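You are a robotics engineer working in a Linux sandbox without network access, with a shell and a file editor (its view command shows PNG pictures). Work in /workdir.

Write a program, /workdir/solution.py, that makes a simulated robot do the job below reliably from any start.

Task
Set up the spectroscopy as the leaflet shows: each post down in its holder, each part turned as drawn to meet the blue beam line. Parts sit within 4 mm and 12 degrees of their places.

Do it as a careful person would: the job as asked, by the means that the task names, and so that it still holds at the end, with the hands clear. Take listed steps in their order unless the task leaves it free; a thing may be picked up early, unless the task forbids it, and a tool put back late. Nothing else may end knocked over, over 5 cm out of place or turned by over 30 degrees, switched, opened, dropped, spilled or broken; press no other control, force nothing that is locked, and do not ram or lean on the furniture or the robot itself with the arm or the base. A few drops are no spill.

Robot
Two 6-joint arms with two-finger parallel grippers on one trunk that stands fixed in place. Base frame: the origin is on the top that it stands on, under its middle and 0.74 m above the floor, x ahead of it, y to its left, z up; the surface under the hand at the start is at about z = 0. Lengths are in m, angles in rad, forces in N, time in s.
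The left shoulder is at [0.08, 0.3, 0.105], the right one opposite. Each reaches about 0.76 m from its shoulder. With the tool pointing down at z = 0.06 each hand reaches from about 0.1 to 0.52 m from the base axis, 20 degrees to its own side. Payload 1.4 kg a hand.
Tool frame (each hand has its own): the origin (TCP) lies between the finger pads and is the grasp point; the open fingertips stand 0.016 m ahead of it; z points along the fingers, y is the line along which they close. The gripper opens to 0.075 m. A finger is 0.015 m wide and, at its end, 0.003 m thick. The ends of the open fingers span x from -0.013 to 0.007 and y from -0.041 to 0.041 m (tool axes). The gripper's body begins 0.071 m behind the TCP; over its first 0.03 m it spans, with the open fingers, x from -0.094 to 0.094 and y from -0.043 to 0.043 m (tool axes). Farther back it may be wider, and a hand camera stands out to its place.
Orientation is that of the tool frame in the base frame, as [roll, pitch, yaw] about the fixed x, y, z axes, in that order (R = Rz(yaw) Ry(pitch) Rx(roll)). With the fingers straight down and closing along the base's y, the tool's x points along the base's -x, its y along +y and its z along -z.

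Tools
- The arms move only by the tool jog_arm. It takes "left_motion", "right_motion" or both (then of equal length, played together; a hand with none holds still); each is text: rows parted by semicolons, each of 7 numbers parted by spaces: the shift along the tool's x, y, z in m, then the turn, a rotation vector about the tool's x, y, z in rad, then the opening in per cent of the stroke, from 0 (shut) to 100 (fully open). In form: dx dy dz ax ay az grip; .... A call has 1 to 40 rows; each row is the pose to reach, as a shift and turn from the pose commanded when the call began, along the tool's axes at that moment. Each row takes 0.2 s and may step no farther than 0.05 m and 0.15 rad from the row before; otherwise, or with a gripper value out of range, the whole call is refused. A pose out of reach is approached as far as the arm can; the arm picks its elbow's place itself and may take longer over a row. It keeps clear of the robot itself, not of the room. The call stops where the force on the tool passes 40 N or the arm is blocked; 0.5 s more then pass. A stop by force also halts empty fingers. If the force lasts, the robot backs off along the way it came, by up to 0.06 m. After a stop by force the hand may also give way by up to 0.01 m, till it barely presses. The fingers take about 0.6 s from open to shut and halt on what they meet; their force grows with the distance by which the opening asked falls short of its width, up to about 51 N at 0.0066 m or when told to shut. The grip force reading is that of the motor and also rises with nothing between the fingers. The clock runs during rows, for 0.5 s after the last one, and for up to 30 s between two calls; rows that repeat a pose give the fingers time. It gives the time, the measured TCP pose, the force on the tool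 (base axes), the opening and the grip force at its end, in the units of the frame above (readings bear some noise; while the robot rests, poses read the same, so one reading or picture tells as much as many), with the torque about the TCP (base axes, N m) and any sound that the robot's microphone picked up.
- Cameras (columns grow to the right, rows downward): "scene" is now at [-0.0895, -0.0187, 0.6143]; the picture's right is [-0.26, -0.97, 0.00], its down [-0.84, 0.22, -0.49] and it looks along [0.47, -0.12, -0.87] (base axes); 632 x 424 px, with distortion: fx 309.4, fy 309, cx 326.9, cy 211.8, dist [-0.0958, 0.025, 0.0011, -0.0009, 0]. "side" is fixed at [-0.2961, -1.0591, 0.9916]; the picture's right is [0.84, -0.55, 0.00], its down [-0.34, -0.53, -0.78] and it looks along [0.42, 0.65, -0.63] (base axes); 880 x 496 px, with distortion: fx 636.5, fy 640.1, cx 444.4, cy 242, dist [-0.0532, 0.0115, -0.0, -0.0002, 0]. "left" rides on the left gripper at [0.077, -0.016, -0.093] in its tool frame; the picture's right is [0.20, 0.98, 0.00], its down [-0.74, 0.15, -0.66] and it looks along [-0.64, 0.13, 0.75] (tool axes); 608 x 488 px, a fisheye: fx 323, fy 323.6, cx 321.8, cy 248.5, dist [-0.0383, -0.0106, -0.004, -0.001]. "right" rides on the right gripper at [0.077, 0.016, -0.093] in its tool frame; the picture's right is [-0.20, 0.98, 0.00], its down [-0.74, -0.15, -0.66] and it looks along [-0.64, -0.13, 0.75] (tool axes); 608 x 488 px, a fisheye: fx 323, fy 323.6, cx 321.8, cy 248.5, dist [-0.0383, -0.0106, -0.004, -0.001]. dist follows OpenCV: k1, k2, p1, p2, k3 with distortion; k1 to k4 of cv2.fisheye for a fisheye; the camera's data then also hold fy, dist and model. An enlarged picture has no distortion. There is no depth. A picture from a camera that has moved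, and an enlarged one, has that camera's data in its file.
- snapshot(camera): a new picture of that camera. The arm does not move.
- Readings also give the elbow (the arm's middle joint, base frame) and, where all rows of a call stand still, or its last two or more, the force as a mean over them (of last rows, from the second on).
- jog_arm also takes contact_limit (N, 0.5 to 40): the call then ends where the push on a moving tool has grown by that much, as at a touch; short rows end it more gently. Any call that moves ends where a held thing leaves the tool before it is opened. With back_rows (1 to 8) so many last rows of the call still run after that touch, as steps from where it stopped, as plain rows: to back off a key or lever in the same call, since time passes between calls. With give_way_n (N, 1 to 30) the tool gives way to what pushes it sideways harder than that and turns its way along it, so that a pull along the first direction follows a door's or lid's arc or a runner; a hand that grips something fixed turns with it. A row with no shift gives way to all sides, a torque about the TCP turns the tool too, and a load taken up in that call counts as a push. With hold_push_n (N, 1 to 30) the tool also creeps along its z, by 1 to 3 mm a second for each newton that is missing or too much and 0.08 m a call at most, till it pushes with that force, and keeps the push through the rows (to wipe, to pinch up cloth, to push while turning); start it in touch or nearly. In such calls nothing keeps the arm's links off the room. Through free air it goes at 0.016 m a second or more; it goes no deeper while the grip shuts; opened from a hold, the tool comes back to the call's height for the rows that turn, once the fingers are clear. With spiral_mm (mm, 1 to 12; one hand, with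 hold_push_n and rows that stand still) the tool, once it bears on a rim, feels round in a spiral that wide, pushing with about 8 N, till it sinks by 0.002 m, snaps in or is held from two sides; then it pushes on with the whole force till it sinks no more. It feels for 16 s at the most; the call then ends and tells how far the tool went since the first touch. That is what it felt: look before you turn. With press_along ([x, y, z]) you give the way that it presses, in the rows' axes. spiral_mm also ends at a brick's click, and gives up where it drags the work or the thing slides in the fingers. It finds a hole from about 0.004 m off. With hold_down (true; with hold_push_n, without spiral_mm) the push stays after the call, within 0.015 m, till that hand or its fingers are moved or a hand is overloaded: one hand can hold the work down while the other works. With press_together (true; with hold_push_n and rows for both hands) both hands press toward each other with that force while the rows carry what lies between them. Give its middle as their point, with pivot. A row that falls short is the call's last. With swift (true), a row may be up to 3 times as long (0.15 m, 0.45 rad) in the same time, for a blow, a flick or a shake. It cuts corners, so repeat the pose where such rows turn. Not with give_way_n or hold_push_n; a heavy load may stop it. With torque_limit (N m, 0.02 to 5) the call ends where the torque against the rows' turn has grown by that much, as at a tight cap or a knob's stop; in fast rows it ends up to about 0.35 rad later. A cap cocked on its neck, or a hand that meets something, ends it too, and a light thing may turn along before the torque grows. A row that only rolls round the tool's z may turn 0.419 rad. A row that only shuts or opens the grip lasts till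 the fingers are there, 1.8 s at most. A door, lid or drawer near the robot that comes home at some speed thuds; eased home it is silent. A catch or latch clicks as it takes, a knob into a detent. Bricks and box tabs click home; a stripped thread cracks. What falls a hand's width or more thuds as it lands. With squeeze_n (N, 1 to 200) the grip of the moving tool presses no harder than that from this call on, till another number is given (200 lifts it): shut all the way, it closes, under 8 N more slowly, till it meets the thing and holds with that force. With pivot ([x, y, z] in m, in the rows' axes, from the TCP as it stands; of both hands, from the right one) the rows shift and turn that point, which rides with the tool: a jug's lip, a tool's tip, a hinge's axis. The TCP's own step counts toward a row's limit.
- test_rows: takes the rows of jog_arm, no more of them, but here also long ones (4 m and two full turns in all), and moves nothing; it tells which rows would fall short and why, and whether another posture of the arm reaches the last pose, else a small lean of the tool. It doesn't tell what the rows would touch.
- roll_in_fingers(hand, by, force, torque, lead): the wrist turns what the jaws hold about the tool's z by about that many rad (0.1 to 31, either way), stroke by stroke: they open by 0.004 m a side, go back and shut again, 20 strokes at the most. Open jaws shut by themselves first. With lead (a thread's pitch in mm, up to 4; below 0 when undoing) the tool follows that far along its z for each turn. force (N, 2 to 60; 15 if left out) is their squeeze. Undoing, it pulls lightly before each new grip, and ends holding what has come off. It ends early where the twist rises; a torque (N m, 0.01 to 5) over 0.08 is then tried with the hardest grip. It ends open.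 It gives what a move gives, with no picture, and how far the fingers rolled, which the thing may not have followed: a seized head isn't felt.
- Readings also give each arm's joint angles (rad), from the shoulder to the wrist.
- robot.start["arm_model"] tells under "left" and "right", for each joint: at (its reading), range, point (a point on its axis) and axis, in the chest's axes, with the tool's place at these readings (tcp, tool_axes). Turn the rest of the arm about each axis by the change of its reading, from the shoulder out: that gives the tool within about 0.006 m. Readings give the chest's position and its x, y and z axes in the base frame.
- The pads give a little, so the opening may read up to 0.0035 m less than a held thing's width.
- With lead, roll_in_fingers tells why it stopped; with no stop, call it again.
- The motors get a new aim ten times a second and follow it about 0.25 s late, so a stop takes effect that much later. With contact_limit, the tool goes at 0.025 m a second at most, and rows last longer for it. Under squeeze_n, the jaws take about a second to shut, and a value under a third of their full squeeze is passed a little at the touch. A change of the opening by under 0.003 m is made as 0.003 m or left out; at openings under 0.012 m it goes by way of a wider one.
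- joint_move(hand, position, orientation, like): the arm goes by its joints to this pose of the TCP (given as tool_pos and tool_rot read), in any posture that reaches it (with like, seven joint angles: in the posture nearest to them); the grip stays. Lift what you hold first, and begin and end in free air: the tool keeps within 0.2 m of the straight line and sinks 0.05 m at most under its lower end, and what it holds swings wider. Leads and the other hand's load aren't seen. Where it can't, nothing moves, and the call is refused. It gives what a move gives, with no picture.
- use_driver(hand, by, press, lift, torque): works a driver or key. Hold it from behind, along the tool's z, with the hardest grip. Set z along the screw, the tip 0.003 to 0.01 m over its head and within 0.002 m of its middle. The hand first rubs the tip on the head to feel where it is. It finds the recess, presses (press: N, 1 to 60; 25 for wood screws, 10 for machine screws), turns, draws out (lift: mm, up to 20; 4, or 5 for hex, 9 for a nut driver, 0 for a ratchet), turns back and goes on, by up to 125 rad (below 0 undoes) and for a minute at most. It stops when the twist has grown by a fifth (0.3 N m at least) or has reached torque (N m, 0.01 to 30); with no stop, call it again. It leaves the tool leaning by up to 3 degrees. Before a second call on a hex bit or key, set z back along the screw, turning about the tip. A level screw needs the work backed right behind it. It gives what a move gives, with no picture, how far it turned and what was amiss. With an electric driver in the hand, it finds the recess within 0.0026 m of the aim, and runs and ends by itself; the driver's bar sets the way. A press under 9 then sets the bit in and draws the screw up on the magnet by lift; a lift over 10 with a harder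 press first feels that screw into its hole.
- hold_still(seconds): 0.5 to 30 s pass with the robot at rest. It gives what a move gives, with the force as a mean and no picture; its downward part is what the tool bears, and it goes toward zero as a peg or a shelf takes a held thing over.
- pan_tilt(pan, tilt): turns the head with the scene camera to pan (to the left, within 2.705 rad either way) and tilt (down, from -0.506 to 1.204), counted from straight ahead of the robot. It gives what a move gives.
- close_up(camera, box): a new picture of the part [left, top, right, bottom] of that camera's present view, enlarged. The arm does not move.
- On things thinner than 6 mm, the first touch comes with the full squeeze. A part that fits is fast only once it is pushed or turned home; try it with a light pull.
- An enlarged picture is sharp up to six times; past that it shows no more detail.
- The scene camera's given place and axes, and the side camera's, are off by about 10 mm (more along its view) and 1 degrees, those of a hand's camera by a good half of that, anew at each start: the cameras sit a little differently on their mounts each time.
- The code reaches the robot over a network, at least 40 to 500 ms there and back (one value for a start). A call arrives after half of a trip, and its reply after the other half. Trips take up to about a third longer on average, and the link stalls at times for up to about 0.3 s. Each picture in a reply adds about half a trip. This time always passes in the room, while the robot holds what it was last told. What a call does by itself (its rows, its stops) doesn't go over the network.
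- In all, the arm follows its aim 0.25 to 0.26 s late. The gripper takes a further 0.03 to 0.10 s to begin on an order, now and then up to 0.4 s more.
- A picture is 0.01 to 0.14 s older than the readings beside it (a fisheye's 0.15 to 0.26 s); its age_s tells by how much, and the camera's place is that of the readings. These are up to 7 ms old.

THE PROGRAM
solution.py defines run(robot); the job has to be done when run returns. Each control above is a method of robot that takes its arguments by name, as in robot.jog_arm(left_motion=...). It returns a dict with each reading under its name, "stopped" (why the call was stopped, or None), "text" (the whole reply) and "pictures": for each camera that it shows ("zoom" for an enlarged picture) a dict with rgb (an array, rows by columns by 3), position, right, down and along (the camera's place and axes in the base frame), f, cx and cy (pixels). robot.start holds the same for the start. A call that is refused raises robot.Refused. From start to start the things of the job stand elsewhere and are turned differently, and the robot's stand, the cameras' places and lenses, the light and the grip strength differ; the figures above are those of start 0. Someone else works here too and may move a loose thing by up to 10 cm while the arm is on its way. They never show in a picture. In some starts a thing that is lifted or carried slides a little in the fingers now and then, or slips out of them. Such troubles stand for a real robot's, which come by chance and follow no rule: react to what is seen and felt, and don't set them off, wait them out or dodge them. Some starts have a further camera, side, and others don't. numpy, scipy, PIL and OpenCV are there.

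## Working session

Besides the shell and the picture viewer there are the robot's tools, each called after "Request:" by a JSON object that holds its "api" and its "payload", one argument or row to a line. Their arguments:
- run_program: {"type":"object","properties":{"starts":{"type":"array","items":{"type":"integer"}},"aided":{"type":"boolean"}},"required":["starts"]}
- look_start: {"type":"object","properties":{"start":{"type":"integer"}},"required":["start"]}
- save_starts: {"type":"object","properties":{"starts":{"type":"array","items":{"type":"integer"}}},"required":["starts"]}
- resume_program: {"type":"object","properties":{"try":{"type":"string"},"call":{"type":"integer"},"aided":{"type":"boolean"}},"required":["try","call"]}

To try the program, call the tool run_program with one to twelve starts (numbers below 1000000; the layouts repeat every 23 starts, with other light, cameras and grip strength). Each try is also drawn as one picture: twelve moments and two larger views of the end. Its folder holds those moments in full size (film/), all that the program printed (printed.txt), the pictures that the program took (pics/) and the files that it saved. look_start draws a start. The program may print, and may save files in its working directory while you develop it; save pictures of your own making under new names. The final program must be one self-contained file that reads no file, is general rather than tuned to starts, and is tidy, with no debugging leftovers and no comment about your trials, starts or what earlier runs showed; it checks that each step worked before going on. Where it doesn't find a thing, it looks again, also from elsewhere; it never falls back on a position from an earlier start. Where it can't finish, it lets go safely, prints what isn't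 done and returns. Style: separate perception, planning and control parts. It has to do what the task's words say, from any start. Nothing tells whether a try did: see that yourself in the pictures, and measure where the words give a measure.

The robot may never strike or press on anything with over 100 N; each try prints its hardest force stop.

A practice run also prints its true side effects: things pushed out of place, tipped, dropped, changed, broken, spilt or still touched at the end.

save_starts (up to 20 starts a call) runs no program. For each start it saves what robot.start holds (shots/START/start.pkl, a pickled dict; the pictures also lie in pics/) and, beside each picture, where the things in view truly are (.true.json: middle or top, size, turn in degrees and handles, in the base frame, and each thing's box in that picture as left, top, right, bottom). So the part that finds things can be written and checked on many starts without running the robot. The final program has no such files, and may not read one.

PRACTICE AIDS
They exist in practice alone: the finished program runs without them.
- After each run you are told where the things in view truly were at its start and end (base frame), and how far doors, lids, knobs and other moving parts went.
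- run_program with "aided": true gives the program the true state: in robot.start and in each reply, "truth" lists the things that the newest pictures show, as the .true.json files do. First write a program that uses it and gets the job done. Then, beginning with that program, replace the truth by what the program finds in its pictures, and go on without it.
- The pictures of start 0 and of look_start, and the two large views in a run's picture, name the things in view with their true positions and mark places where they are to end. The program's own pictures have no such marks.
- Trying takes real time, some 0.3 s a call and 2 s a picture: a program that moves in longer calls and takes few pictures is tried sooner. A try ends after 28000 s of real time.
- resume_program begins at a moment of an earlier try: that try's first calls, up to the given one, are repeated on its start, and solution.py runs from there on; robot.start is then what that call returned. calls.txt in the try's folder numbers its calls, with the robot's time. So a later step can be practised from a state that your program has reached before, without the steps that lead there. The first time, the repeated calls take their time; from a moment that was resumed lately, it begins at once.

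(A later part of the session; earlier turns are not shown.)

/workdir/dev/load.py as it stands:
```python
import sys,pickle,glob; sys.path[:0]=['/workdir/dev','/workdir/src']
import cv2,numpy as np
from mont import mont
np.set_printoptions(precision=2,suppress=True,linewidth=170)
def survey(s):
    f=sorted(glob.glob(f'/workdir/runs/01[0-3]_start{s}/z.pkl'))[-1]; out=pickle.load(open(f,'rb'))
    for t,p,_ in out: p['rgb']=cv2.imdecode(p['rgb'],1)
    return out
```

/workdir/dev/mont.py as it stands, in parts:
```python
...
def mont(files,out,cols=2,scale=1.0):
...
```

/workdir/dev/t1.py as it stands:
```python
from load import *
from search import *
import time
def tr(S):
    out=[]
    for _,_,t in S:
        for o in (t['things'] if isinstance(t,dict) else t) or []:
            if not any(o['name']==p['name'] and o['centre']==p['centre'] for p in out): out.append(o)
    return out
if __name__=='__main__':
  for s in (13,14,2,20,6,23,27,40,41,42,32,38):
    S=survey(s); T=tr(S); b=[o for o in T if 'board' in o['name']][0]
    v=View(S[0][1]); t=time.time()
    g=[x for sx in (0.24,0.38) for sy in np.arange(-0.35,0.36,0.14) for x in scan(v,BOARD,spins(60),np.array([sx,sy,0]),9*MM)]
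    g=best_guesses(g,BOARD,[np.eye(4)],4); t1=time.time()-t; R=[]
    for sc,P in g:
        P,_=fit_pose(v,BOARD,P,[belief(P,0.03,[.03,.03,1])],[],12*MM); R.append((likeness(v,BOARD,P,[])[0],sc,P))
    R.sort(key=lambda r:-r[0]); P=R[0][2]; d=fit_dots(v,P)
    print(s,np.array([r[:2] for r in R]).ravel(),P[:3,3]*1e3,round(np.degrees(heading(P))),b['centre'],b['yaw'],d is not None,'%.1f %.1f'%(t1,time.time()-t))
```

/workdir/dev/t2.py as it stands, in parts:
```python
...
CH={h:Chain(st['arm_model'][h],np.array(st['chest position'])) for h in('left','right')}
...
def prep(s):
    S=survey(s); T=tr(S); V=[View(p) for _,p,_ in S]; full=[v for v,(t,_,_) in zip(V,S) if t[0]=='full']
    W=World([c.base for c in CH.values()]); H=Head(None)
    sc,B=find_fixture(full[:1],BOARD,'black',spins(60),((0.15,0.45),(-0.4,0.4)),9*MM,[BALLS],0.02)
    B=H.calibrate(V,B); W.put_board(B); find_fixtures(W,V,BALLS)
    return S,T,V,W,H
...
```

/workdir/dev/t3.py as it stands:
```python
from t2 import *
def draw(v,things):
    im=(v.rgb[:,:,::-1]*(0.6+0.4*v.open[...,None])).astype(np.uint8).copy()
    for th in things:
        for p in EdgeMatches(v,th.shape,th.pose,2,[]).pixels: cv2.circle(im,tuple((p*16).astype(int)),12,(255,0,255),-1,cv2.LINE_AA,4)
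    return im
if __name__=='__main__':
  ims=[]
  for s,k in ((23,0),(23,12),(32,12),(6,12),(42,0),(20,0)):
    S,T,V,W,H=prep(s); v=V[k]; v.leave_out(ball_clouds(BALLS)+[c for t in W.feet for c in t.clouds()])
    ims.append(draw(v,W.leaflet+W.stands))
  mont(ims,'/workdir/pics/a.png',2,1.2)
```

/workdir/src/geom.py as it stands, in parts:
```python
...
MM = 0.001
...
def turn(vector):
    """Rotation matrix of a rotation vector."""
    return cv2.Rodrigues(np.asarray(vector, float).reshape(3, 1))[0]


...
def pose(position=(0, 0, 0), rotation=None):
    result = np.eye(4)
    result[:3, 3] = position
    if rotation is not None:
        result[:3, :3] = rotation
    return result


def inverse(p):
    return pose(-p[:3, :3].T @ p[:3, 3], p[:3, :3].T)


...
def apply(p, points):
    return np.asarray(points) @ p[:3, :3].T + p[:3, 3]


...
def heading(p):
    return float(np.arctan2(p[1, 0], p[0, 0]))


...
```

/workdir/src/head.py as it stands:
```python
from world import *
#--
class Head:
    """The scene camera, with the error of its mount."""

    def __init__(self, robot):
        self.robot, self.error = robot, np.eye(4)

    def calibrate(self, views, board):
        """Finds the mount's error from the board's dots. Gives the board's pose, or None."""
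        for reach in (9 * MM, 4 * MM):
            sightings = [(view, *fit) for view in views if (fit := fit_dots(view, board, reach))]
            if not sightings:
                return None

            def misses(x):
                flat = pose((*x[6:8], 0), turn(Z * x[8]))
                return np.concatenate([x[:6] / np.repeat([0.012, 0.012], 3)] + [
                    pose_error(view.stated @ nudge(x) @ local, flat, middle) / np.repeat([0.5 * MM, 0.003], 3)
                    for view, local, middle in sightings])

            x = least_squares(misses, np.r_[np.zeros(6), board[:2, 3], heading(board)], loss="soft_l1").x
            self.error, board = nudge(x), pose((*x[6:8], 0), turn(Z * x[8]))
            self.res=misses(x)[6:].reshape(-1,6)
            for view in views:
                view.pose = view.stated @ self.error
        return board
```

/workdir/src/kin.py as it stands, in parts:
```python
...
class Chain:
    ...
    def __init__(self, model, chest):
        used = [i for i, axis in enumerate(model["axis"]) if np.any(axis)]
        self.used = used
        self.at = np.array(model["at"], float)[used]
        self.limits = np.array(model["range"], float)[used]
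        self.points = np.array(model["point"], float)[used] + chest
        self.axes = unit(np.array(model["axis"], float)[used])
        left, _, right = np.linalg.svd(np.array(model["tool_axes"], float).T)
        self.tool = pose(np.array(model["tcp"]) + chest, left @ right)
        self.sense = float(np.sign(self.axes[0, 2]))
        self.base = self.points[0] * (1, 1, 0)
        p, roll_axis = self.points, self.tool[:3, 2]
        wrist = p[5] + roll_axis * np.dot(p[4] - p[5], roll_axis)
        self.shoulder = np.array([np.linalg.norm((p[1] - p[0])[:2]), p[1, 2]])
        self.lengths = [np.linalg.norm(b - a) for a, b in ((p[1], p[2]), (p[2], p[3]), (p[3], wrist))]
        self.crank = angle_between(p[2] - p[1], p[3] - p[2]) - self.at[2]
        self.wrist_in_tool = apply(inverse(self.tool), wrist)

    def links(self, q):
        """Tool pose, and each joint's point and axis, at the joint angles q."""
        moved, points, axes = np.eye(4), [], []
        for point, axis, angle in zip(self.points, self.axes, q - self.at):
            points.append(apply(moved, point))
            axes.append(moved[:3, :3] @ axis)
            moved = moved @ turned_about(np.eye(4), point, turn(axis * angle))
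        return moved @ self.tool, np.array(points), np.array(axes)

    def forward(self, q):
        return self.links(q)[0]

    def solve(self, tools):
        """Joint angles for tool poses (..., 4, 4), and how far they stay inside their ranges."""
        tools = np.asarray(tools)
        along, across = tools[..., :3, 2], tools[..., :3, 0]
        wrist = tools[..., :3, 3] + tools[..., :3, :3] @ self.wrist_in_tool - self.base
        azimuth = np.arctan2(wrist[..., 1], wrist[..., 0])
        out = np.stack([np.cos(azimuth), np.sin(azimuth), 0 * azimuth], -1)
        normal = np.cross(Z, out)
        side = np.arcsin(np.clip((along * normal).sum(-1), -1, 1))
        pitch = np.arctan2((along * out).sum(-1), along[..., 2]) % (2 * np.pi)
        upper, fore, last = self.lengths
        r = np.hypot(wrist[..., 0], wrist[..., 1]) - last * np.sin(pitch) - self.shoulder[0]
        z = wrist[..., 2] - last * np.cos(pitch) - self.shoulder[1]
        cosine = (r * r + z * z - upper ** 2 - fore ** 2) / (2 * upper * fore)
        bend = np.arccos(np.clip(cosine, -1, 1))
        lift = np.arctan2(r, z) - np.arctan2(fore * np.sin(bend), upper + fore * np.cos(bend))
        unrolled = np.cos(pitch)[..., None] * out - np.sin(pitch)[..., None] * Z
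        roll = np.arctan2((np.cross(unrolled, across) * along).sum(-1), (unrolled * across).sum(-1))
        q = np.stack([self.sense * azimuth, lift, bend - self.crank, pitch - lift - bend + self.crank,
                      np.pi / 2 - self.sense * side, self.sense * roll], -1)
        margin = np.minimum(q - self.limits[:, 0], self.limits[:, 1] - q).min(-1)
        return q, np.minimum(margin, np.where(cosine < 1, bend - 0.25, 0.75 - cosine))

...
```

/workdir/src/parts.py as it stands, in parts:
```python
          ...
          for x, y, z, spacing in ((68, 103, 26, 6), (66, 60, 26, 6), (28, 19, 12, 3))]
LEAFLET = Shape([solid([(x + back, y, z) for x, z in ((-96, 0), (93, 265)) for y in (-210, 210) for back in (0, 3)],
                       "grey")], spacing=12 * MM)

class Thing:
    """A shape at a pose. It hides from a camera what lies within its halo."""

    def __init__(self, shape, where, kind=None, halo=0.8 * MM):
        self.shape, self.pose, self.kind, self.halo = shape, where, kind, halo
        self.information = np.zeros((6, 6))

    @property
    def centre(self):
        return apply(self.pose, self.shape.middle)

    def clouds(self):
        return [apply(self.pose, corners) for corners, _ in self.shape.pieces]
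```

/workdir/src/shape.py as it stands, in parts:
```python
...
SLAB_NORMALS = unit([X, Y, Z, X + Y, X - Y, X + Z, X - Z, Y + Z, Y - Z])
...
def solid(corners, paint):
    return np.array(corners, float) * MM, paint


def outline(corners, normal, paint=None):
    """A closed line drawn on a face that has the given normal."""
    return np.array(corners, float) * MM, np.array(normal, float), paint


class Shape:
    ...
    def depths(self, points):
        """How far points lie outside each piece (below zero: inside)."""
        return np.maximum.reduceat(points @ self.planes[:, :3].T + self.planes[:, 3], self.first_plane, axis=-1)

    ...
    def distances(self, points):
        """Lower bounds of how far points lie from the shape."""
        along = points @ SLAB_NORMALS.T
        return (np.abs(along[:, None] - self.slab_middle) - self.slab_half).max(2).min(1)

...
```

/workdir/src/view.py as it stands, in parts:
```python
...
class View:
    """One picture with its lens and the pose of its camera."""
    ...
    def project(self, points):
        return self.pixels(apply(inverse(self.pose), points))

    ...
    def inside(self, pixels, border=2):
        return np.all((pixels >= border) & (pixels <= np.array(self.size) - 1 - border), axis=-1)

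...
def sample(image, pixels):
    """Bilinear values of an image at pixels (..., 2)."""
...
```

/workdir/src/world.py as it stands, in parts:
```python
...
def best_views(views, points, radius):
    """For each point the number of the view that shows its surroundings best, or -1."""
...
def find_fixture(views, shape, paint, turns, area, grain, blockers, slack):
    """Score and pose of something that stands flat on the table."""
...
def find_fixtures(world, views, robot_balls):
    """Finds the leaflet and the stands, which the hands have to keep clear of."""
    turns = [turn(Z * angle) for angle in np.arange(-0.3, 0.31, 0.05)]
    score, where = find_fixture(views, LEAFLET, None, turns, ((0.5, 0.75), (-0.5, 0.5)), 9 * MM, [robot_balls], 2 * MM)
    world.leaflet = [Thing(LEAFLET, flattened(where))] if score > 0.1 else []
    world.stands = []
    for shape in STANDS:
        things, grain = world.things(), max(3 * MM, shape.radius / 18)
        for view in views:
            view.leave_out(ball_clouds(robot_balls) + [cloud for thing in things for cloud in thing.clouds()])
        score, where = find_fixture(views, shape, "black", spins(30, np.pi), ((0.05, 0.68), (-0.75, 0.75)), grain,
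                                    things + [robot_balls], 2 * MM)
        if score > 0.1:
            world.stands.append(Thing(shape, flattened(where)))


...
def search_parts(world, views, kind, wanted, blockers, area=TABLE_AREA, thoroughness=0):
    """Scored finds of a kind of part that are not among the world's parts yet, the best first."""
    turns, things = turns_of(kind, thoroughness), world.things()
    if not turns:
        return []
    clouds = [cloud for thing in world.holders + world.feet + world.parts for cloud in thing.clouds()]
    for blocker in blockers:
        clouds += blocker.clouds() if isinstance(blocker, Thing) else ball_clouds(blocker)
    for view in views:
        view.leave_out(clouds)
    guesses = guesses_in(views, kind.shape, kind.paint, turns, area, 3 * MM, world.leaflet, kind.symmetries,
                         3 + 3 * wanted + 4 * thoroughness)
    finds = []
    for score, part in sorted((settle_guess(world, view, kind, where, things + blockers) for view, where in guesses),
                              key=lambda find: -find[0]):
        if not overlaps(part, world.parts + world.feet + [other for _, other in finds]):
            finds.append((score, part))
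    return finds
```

View /workdir/pics/a.png

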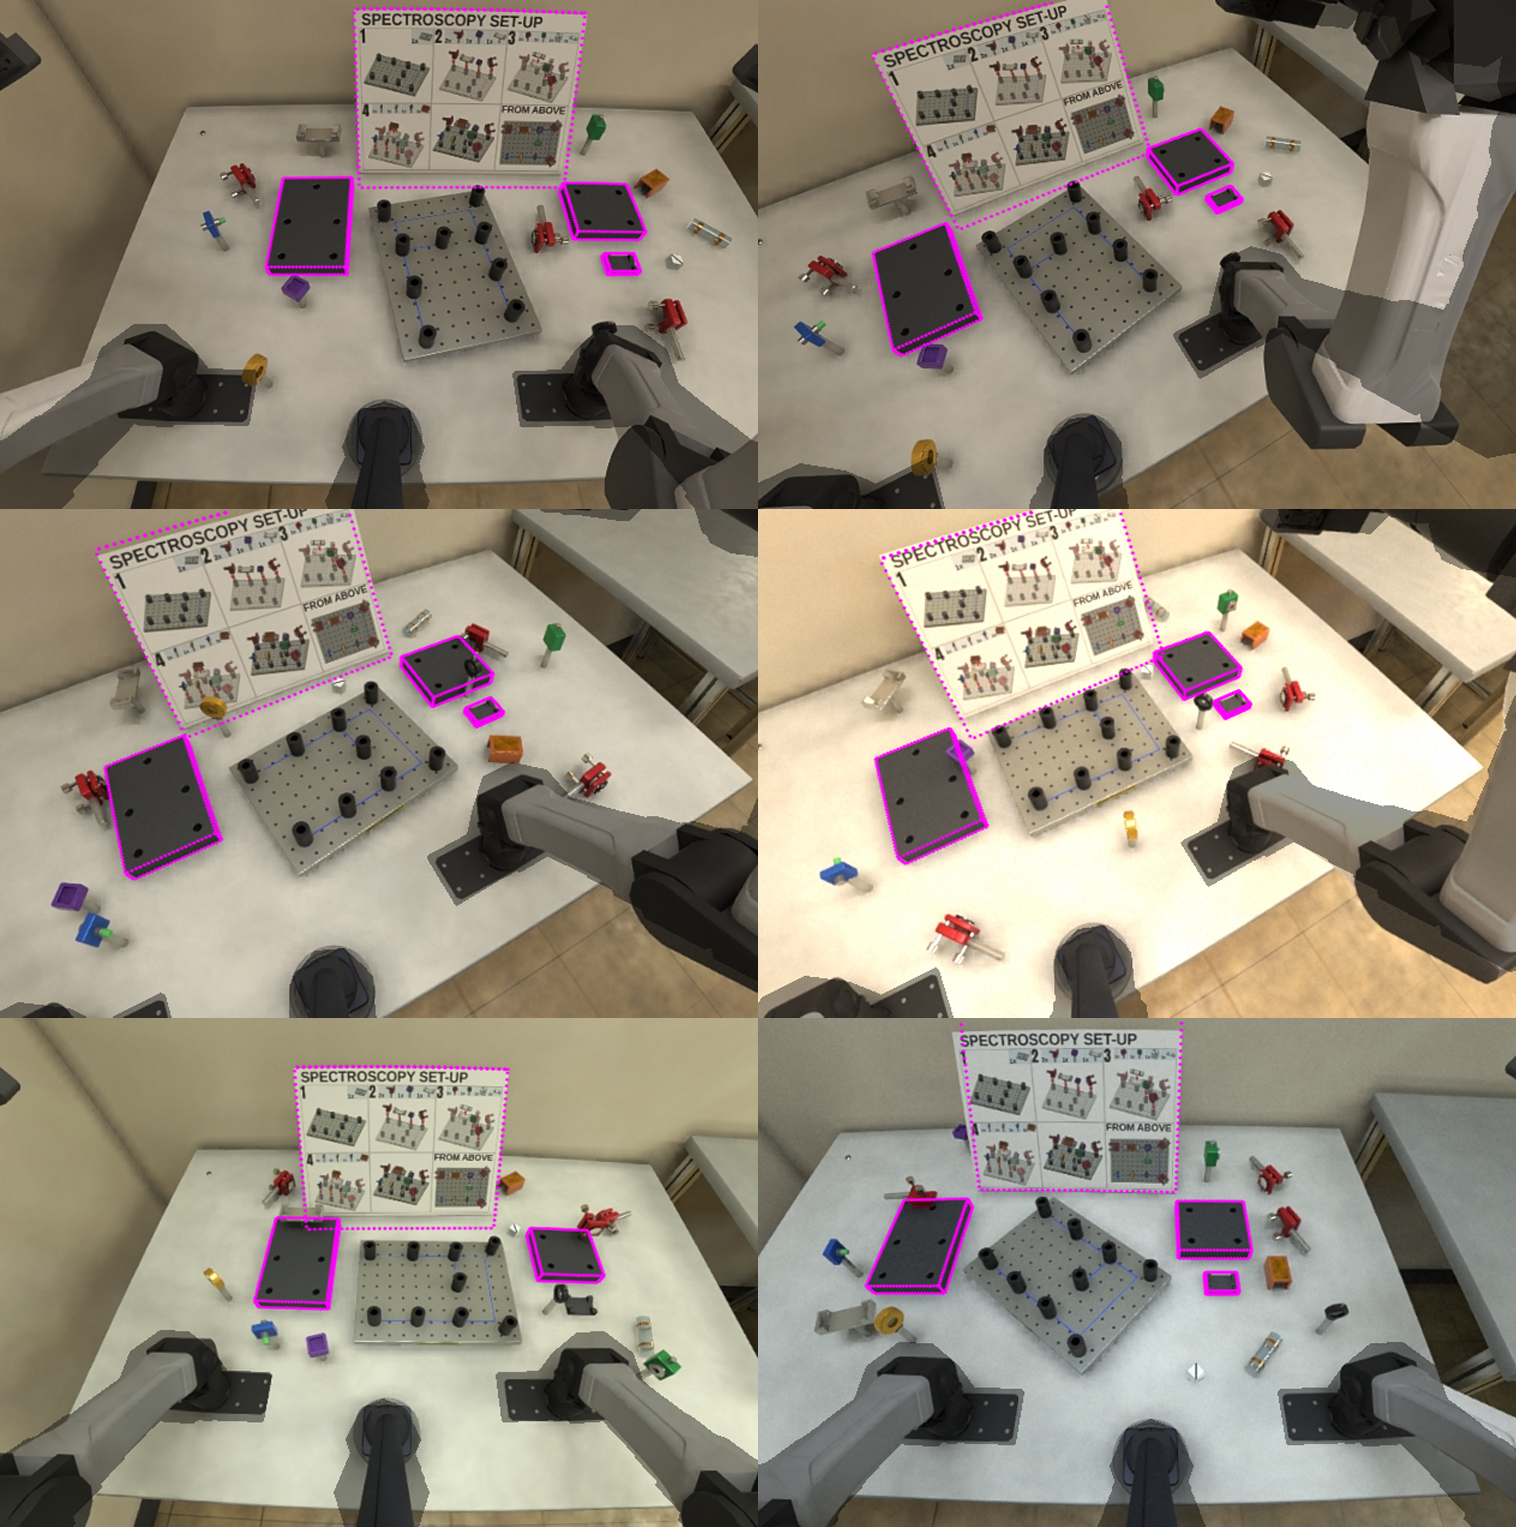

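```bash
cd /workdir/dev; export OMP_NUM_THREADS=1 OPENBLAS_NUM_THREADS=1; cat > t4.py <<'E'
from t2 import *
ims=[]
for s,px in ((42,np.array([(308,198),(497,197),(508,51),(296,49)])/1.2),(23,np.array([(361,174),(565,175),(586,14),(355,9)])/1.2),(20,np.array([(978-758,171),(1175-758,174),(1182-758,14),(952-758,11)])/1.2)):
    S,T,V,W,H=prep(s); v=V[0]
    def C(x): return apply(pose((x[0],x[1],0),turn(Z*x[2])),[(0,x[3]/2,0),(0,-x[3]/2,0),(x[4],-x[3]/2,x[5]),(x[4],x[3]/2,x[5])])
    r=least_squares(lambda x:(v.project(C(x))-px).ravel(),[.52,0,0,.42,.15,.27]); print(s,r.x*1000,np.abs(r.fun).max())
    c=C(r.x); u,w=np.meshgrid(np.linspace(-.1,1.1,600),np.linspace(1.1,-.1,480)); P=c[0]+u[...,None]*(c[1]-c[0])+w[...,None]*(c[3]-c[0])
    ims.append(sample(v.rgb,v.project(P))[:,:,::-1])
mont(ims,'/workdir/pics/a.png',3)
E
python3 t4.py
```

```text
42 [466.14 -41.7   26.44 437.14 185.52 248.55] 0.4841077958284359
23 [ 514.95 -160.62   11.26  430.54  173.63  254.46] 0.6201589046013964
20 [523.19 160.37 -42.98 421.66 142.1  266.89] 1.2059991149706555
```

View /workdir/pics/a.png

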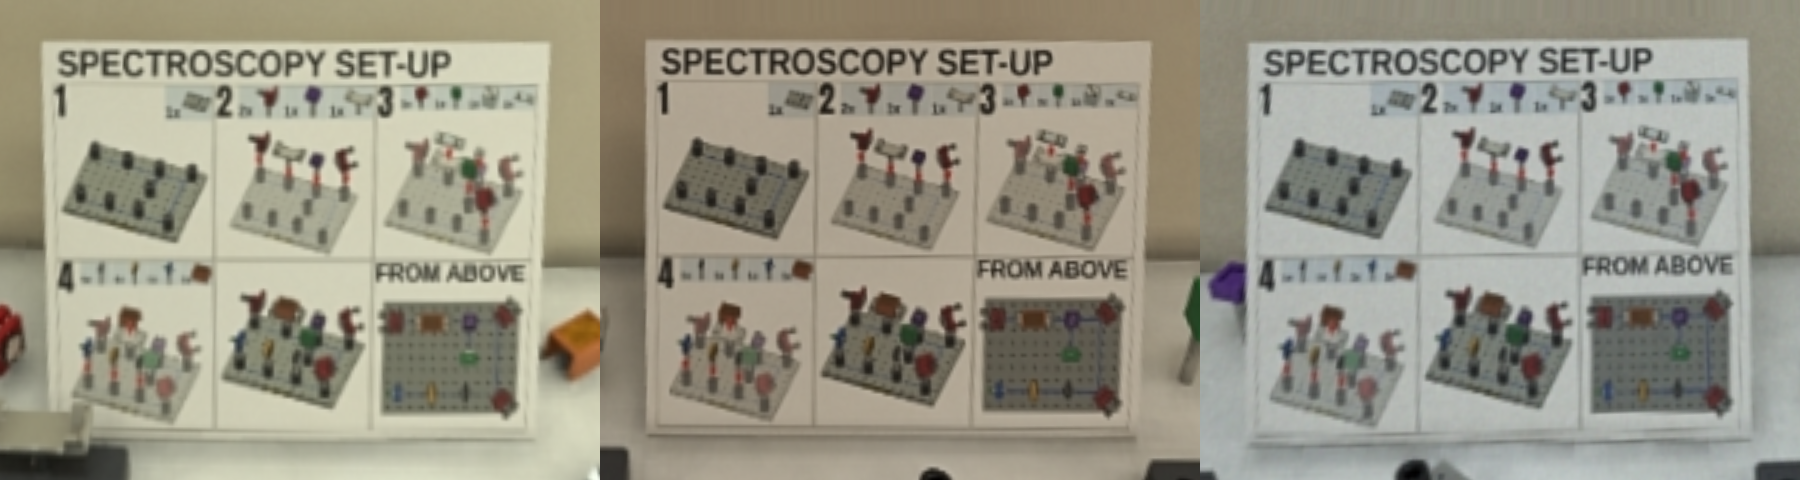

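```bash
cd /workdir/dev; export OMP_NUM_THREADS=1 OPENBLAS_NUM_THREADS=1; cat > t4.py <<'E'
from t2 import *
ims=[]
for s,x,px in ((42,[466.14,-41.7,26.44,437.14,185.52,248.55],[(57,433),(535,436),(550,42),(42,42)]),(23,[514.95,-160.62,11.26,430.54,173.63,254.46],[(48,435),(535,438),(552,42),(45,40)]),(20,[523.19,160.37,-42.98,421.66,142.1,266.89],[(53,440),(550,440),(547,39),(48,42)])):
    S,T,V,W,H=prep(s); v=V[0]
    def C(x): return apply(pose((x[0],x[1],0),turn(Z*x[2])),[(0,x[3]/2,0),(0,-x[3]/2,0),(x[4],-x[3]/2,x[5]),(x[4],x[3]/2,x[5])])
    c=C(np.array(x)/1000); px=np.array(px); u=-.1+1.2*px[:,0]/599; w=1.1-1.2*px[:,1]/479; px=v.project(c[0]+u[:,None]*(c[1]-c[0])+w[:,None]*(c[3]-c[0]))
    r=least_squares(lambda x:(v.project(C(x))-px).ravel(),[.52,0,0,.42,.15,.27]); print(s,r.x*1000,np.abs(r.fun).max(),np.hypot(*r.x[4:]),np.degrees(np.arctan2(*r.x[4:])))
    c=C(r.x); u,w=np.meshgrid(np.linspace(-.1,1.1,600),np.linspace(1.1,-.1,480)); P=c[0]+u[...,None]*(c[1]-c[0])+w[...,None]*(c[3]-c[0])
    im=sample(v.rgb,v.project(P)); t=V[best_views(V,((c[0]+c[1])/2)[None],0.2)[0]]; k=t.inside(t.project(P)); im[k]=sample(t.rgb,t.project(P))[k]
    ims.append(im[:,:,::-1])
mont(ims,'/workdir/pics/a.png',3)
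E
python3 t4.py
```

```text
42 [470.77 -37.17  27.61 421.18 141.63 266.02] 0.6556602541795655 0.3013671830055905 28.03055799017198
23 [ 517.59 -153.4     5.18  421.32  143.59  266.7 ] 0.27467962468779206 0.30290255405406913 28.29810222377988
20 [522.16 158.87 -36.14 418.09 136.85 269.31] 0.4145620608804279 0.3020826948747236 26.93711376695515
```

View /workdir/pics/a.png

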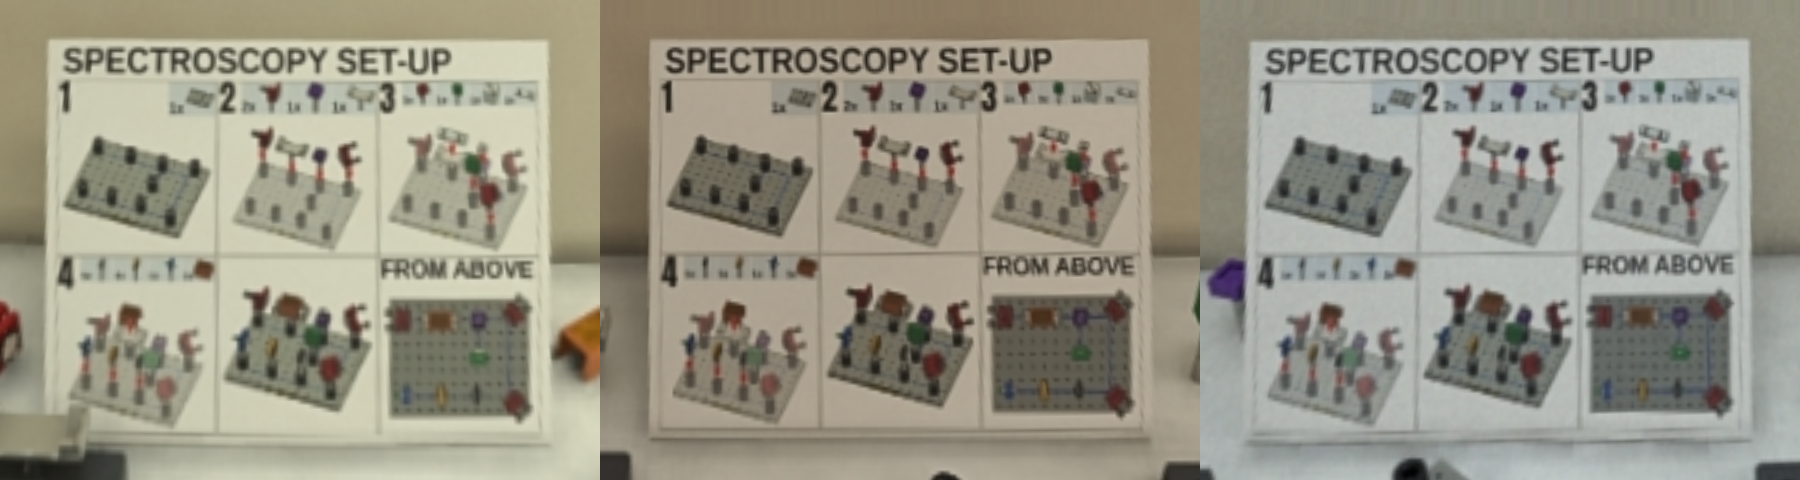

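```bash
cd /workdir
python3 - <<'E'
s=open('src/parts.py').read()
i=s.index('LEAFLET = '); j=s.index('class Thing')
s=s[:i]+'''LEAN = turn(Y * np.radians(28))
LEAFLET = Shape([solid([LEAN @ (x, y, z) for x in (0, 2) for y in (-210, 210) for z in (1, 302)], "grey")],
                [outline([LEAN @ corner for corner in ((0, -y, 7), (0, y, 7), (0, y, z), (0, -y, z))], LEAN @ -X)
                 for y, z in ((202, 140), (67.5, 271))], spacing=12 * MM)


'''+s[j:]
open('src/parts.py','w').write(s)
s=open('src/shape.py').read()
s=s.replace('''        along = points @ SLAB_NORMALS.T
''','''        if len(self.planes) < 10:
            return self.depths(points).min(1)
        along = points @ SLAB_NORMALS.T
''')
open('src/shape.py','w').write(s)
s=open('src/kin.py').read()
i=s.index('    def links('); j=s.index('    def solve(')
s=s[:i]+'''    def forward(self, q):
        """Tool poses for joint angles (..., 6)."""
        moved = np.eye(4)
        for twist, angle in zip(self.twists, np.moveaxis(q - self.at, -1, 0)):
            angle = angle[..., None, None]
            moved = moved @ (np.eye(4) + np.sin(angle) * twist + (1 - np.cos(angle)) * (twist @ twist))
        return moved @ self.tool

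'''+s[j:]
s=s.replace('''        self.wrist_in_tool = apply(inverse(self.tool), wrist)
''','''        self.wrist_in_tool = apply(inverse(self.tool), wrist)
        self.twists = np.zeros((6, 4, 4))
        self.twists[:, :3, :3] = np.cross(np.eye(3), self.axes[:, None])
        self.twists[:, :3, 3] = np.cross(self.points, self.axes)
''')
open('src/kin.py','w').write(s)
s=open('src/world.py').read()
s=s.replace('''    clouds = [cloud for thing in world.holders + world.feet + world.parts for cloud in thing.clouds()]
''','''    lookalikes = world.parts + (world.holders + world.feet if kind.paint in (None, "black") else [])
    clouds = [cloud for thing in lookalikes for cloud in thing.clouds()]
''')
s=s.replace("((0.5, 0.75), (-0.5, 0.5)), 9 * MM","((0.47, 0.7), (-0.55, 0.55)), 9 * MM")
open('src/world.py','w').write(s)
E
cd dev; export OMP_NUM_THREADS=1 OPENBLAS_NUM_THREADS=1; cat > t4.py <<'E'
from t3 import *
c=CH['left']; rng=np.random.default_rng(0); q=rng.uniform(c.limits[:,0],c.limits[:,1],(2000,6)); q[:,1]=rng.uniform(-.5,1.3,2000); q[:,2]=rng.uniform(.6,2.4,2000)
T=c.forward(q); q2,m=c.solve(T); k=(m>0.05); print(k.mean(),np.abs(c.forward(q2[k])-T[k]).max(),c.lengths,c.shoulder,c.crank,c.wrist_in_tool,c.base,c.sense,CH['right'].sense)
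ims=[]
for s in range(23):
    st=pickle.load(open(f'/workdir/shots/{s}/start.pkl','rb')); v=View(st['pictures']['scene'])
    turns=[turn(Z*a) for a in np.arange(-.3,.31,.05)]
    sc,P=find_fixture([v],LEAFLET,None,turns,((0.47,0.7),(-0.55,0.55)),9*MM,[],0.02)
    if P is None: print(s,None); continue
    print(s,'%.2f'%sc,P[:3,3],round(heading(P),2),end=' | ')
    y,z=np.meshgrid(np.linspace(.22,-.22,300),np.linspace(.31,-.01,220)); ims.append(sample(v.rgb,v.project(apply(P,np.stack([0*y,y,z],-1)@LEAN.T)))[:,:,::-1])
mont(ims,'/workdir/pics/a.png',6)
E
python3 t4.py
```

```text
0.862 0.00021984173286079822 [np.float64(0.2639751882279848), np.float64(0.25222874538799106), np.float64(0.07397812448749802)] [0.02 0.1 ] -0.24020765038178293 [-0.04  0.   -0.17] [0.06 0.3  0.  ] -1.0 1.0
0 0.39 [ 0.53 -0.15  0.01] -0.03 | 1 0.22 [0.52 0.08 0.  ] 0.05 | 2 0.19 [ 0.53  0.03 -0.  ] -0.04 | 3 0.38 [ 0.53 -0.04  0.  ] -0.0 | 4 0.25 [ 0.55  0.24 -0.  ] -0.01 | 5 0.36 [ 0.51  0.07 -0.01] 0.06 | 6 0.35 [ 0.53 -0.17 -0.  ] 0.02 | 7 0.29 [0.53 0.33 0.  ] -0.08 | 8 0.41 [ 0.52 -0.    0.02] -0.08 | 9 0.41 [ 0.51 -0.13 -0.01] -0.0 | 10 0.16 [0.5  0.11 0.  ] -0.07 | 11 0.42 [ 0.54 -0.07 -0.01] 0.0 | 12 0.18 [ 0.53  0.14 -0.  ] 0.07 | 13 0.26 [ 0.52 -0.19  0.01] -0.12 | 14 0.41 [ 0.51  0.06 -0.  ] -0.07 | 15 0.33 [0.53 0.02 0.  ] -0.07 | 16 0.35 [ 0.52  0.14 -0.01] -0.02 | 17 0.16 [ 0.52 -0.18 -0.01] -0.07 | 18 0.16 [ 0.49 -0.15  0.01] 0.11 | 19 0.43 [ 0.46 -0.03  0.01] 0.06 | 20 0.32 [0.51 0.15 0.01] 0.02 | 21 0.47 [ 0.48 -0.04 -0.01] 0.1 | 22 0.42 [ 0.49 -0.05 -0.  ] 0.04 | 
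```

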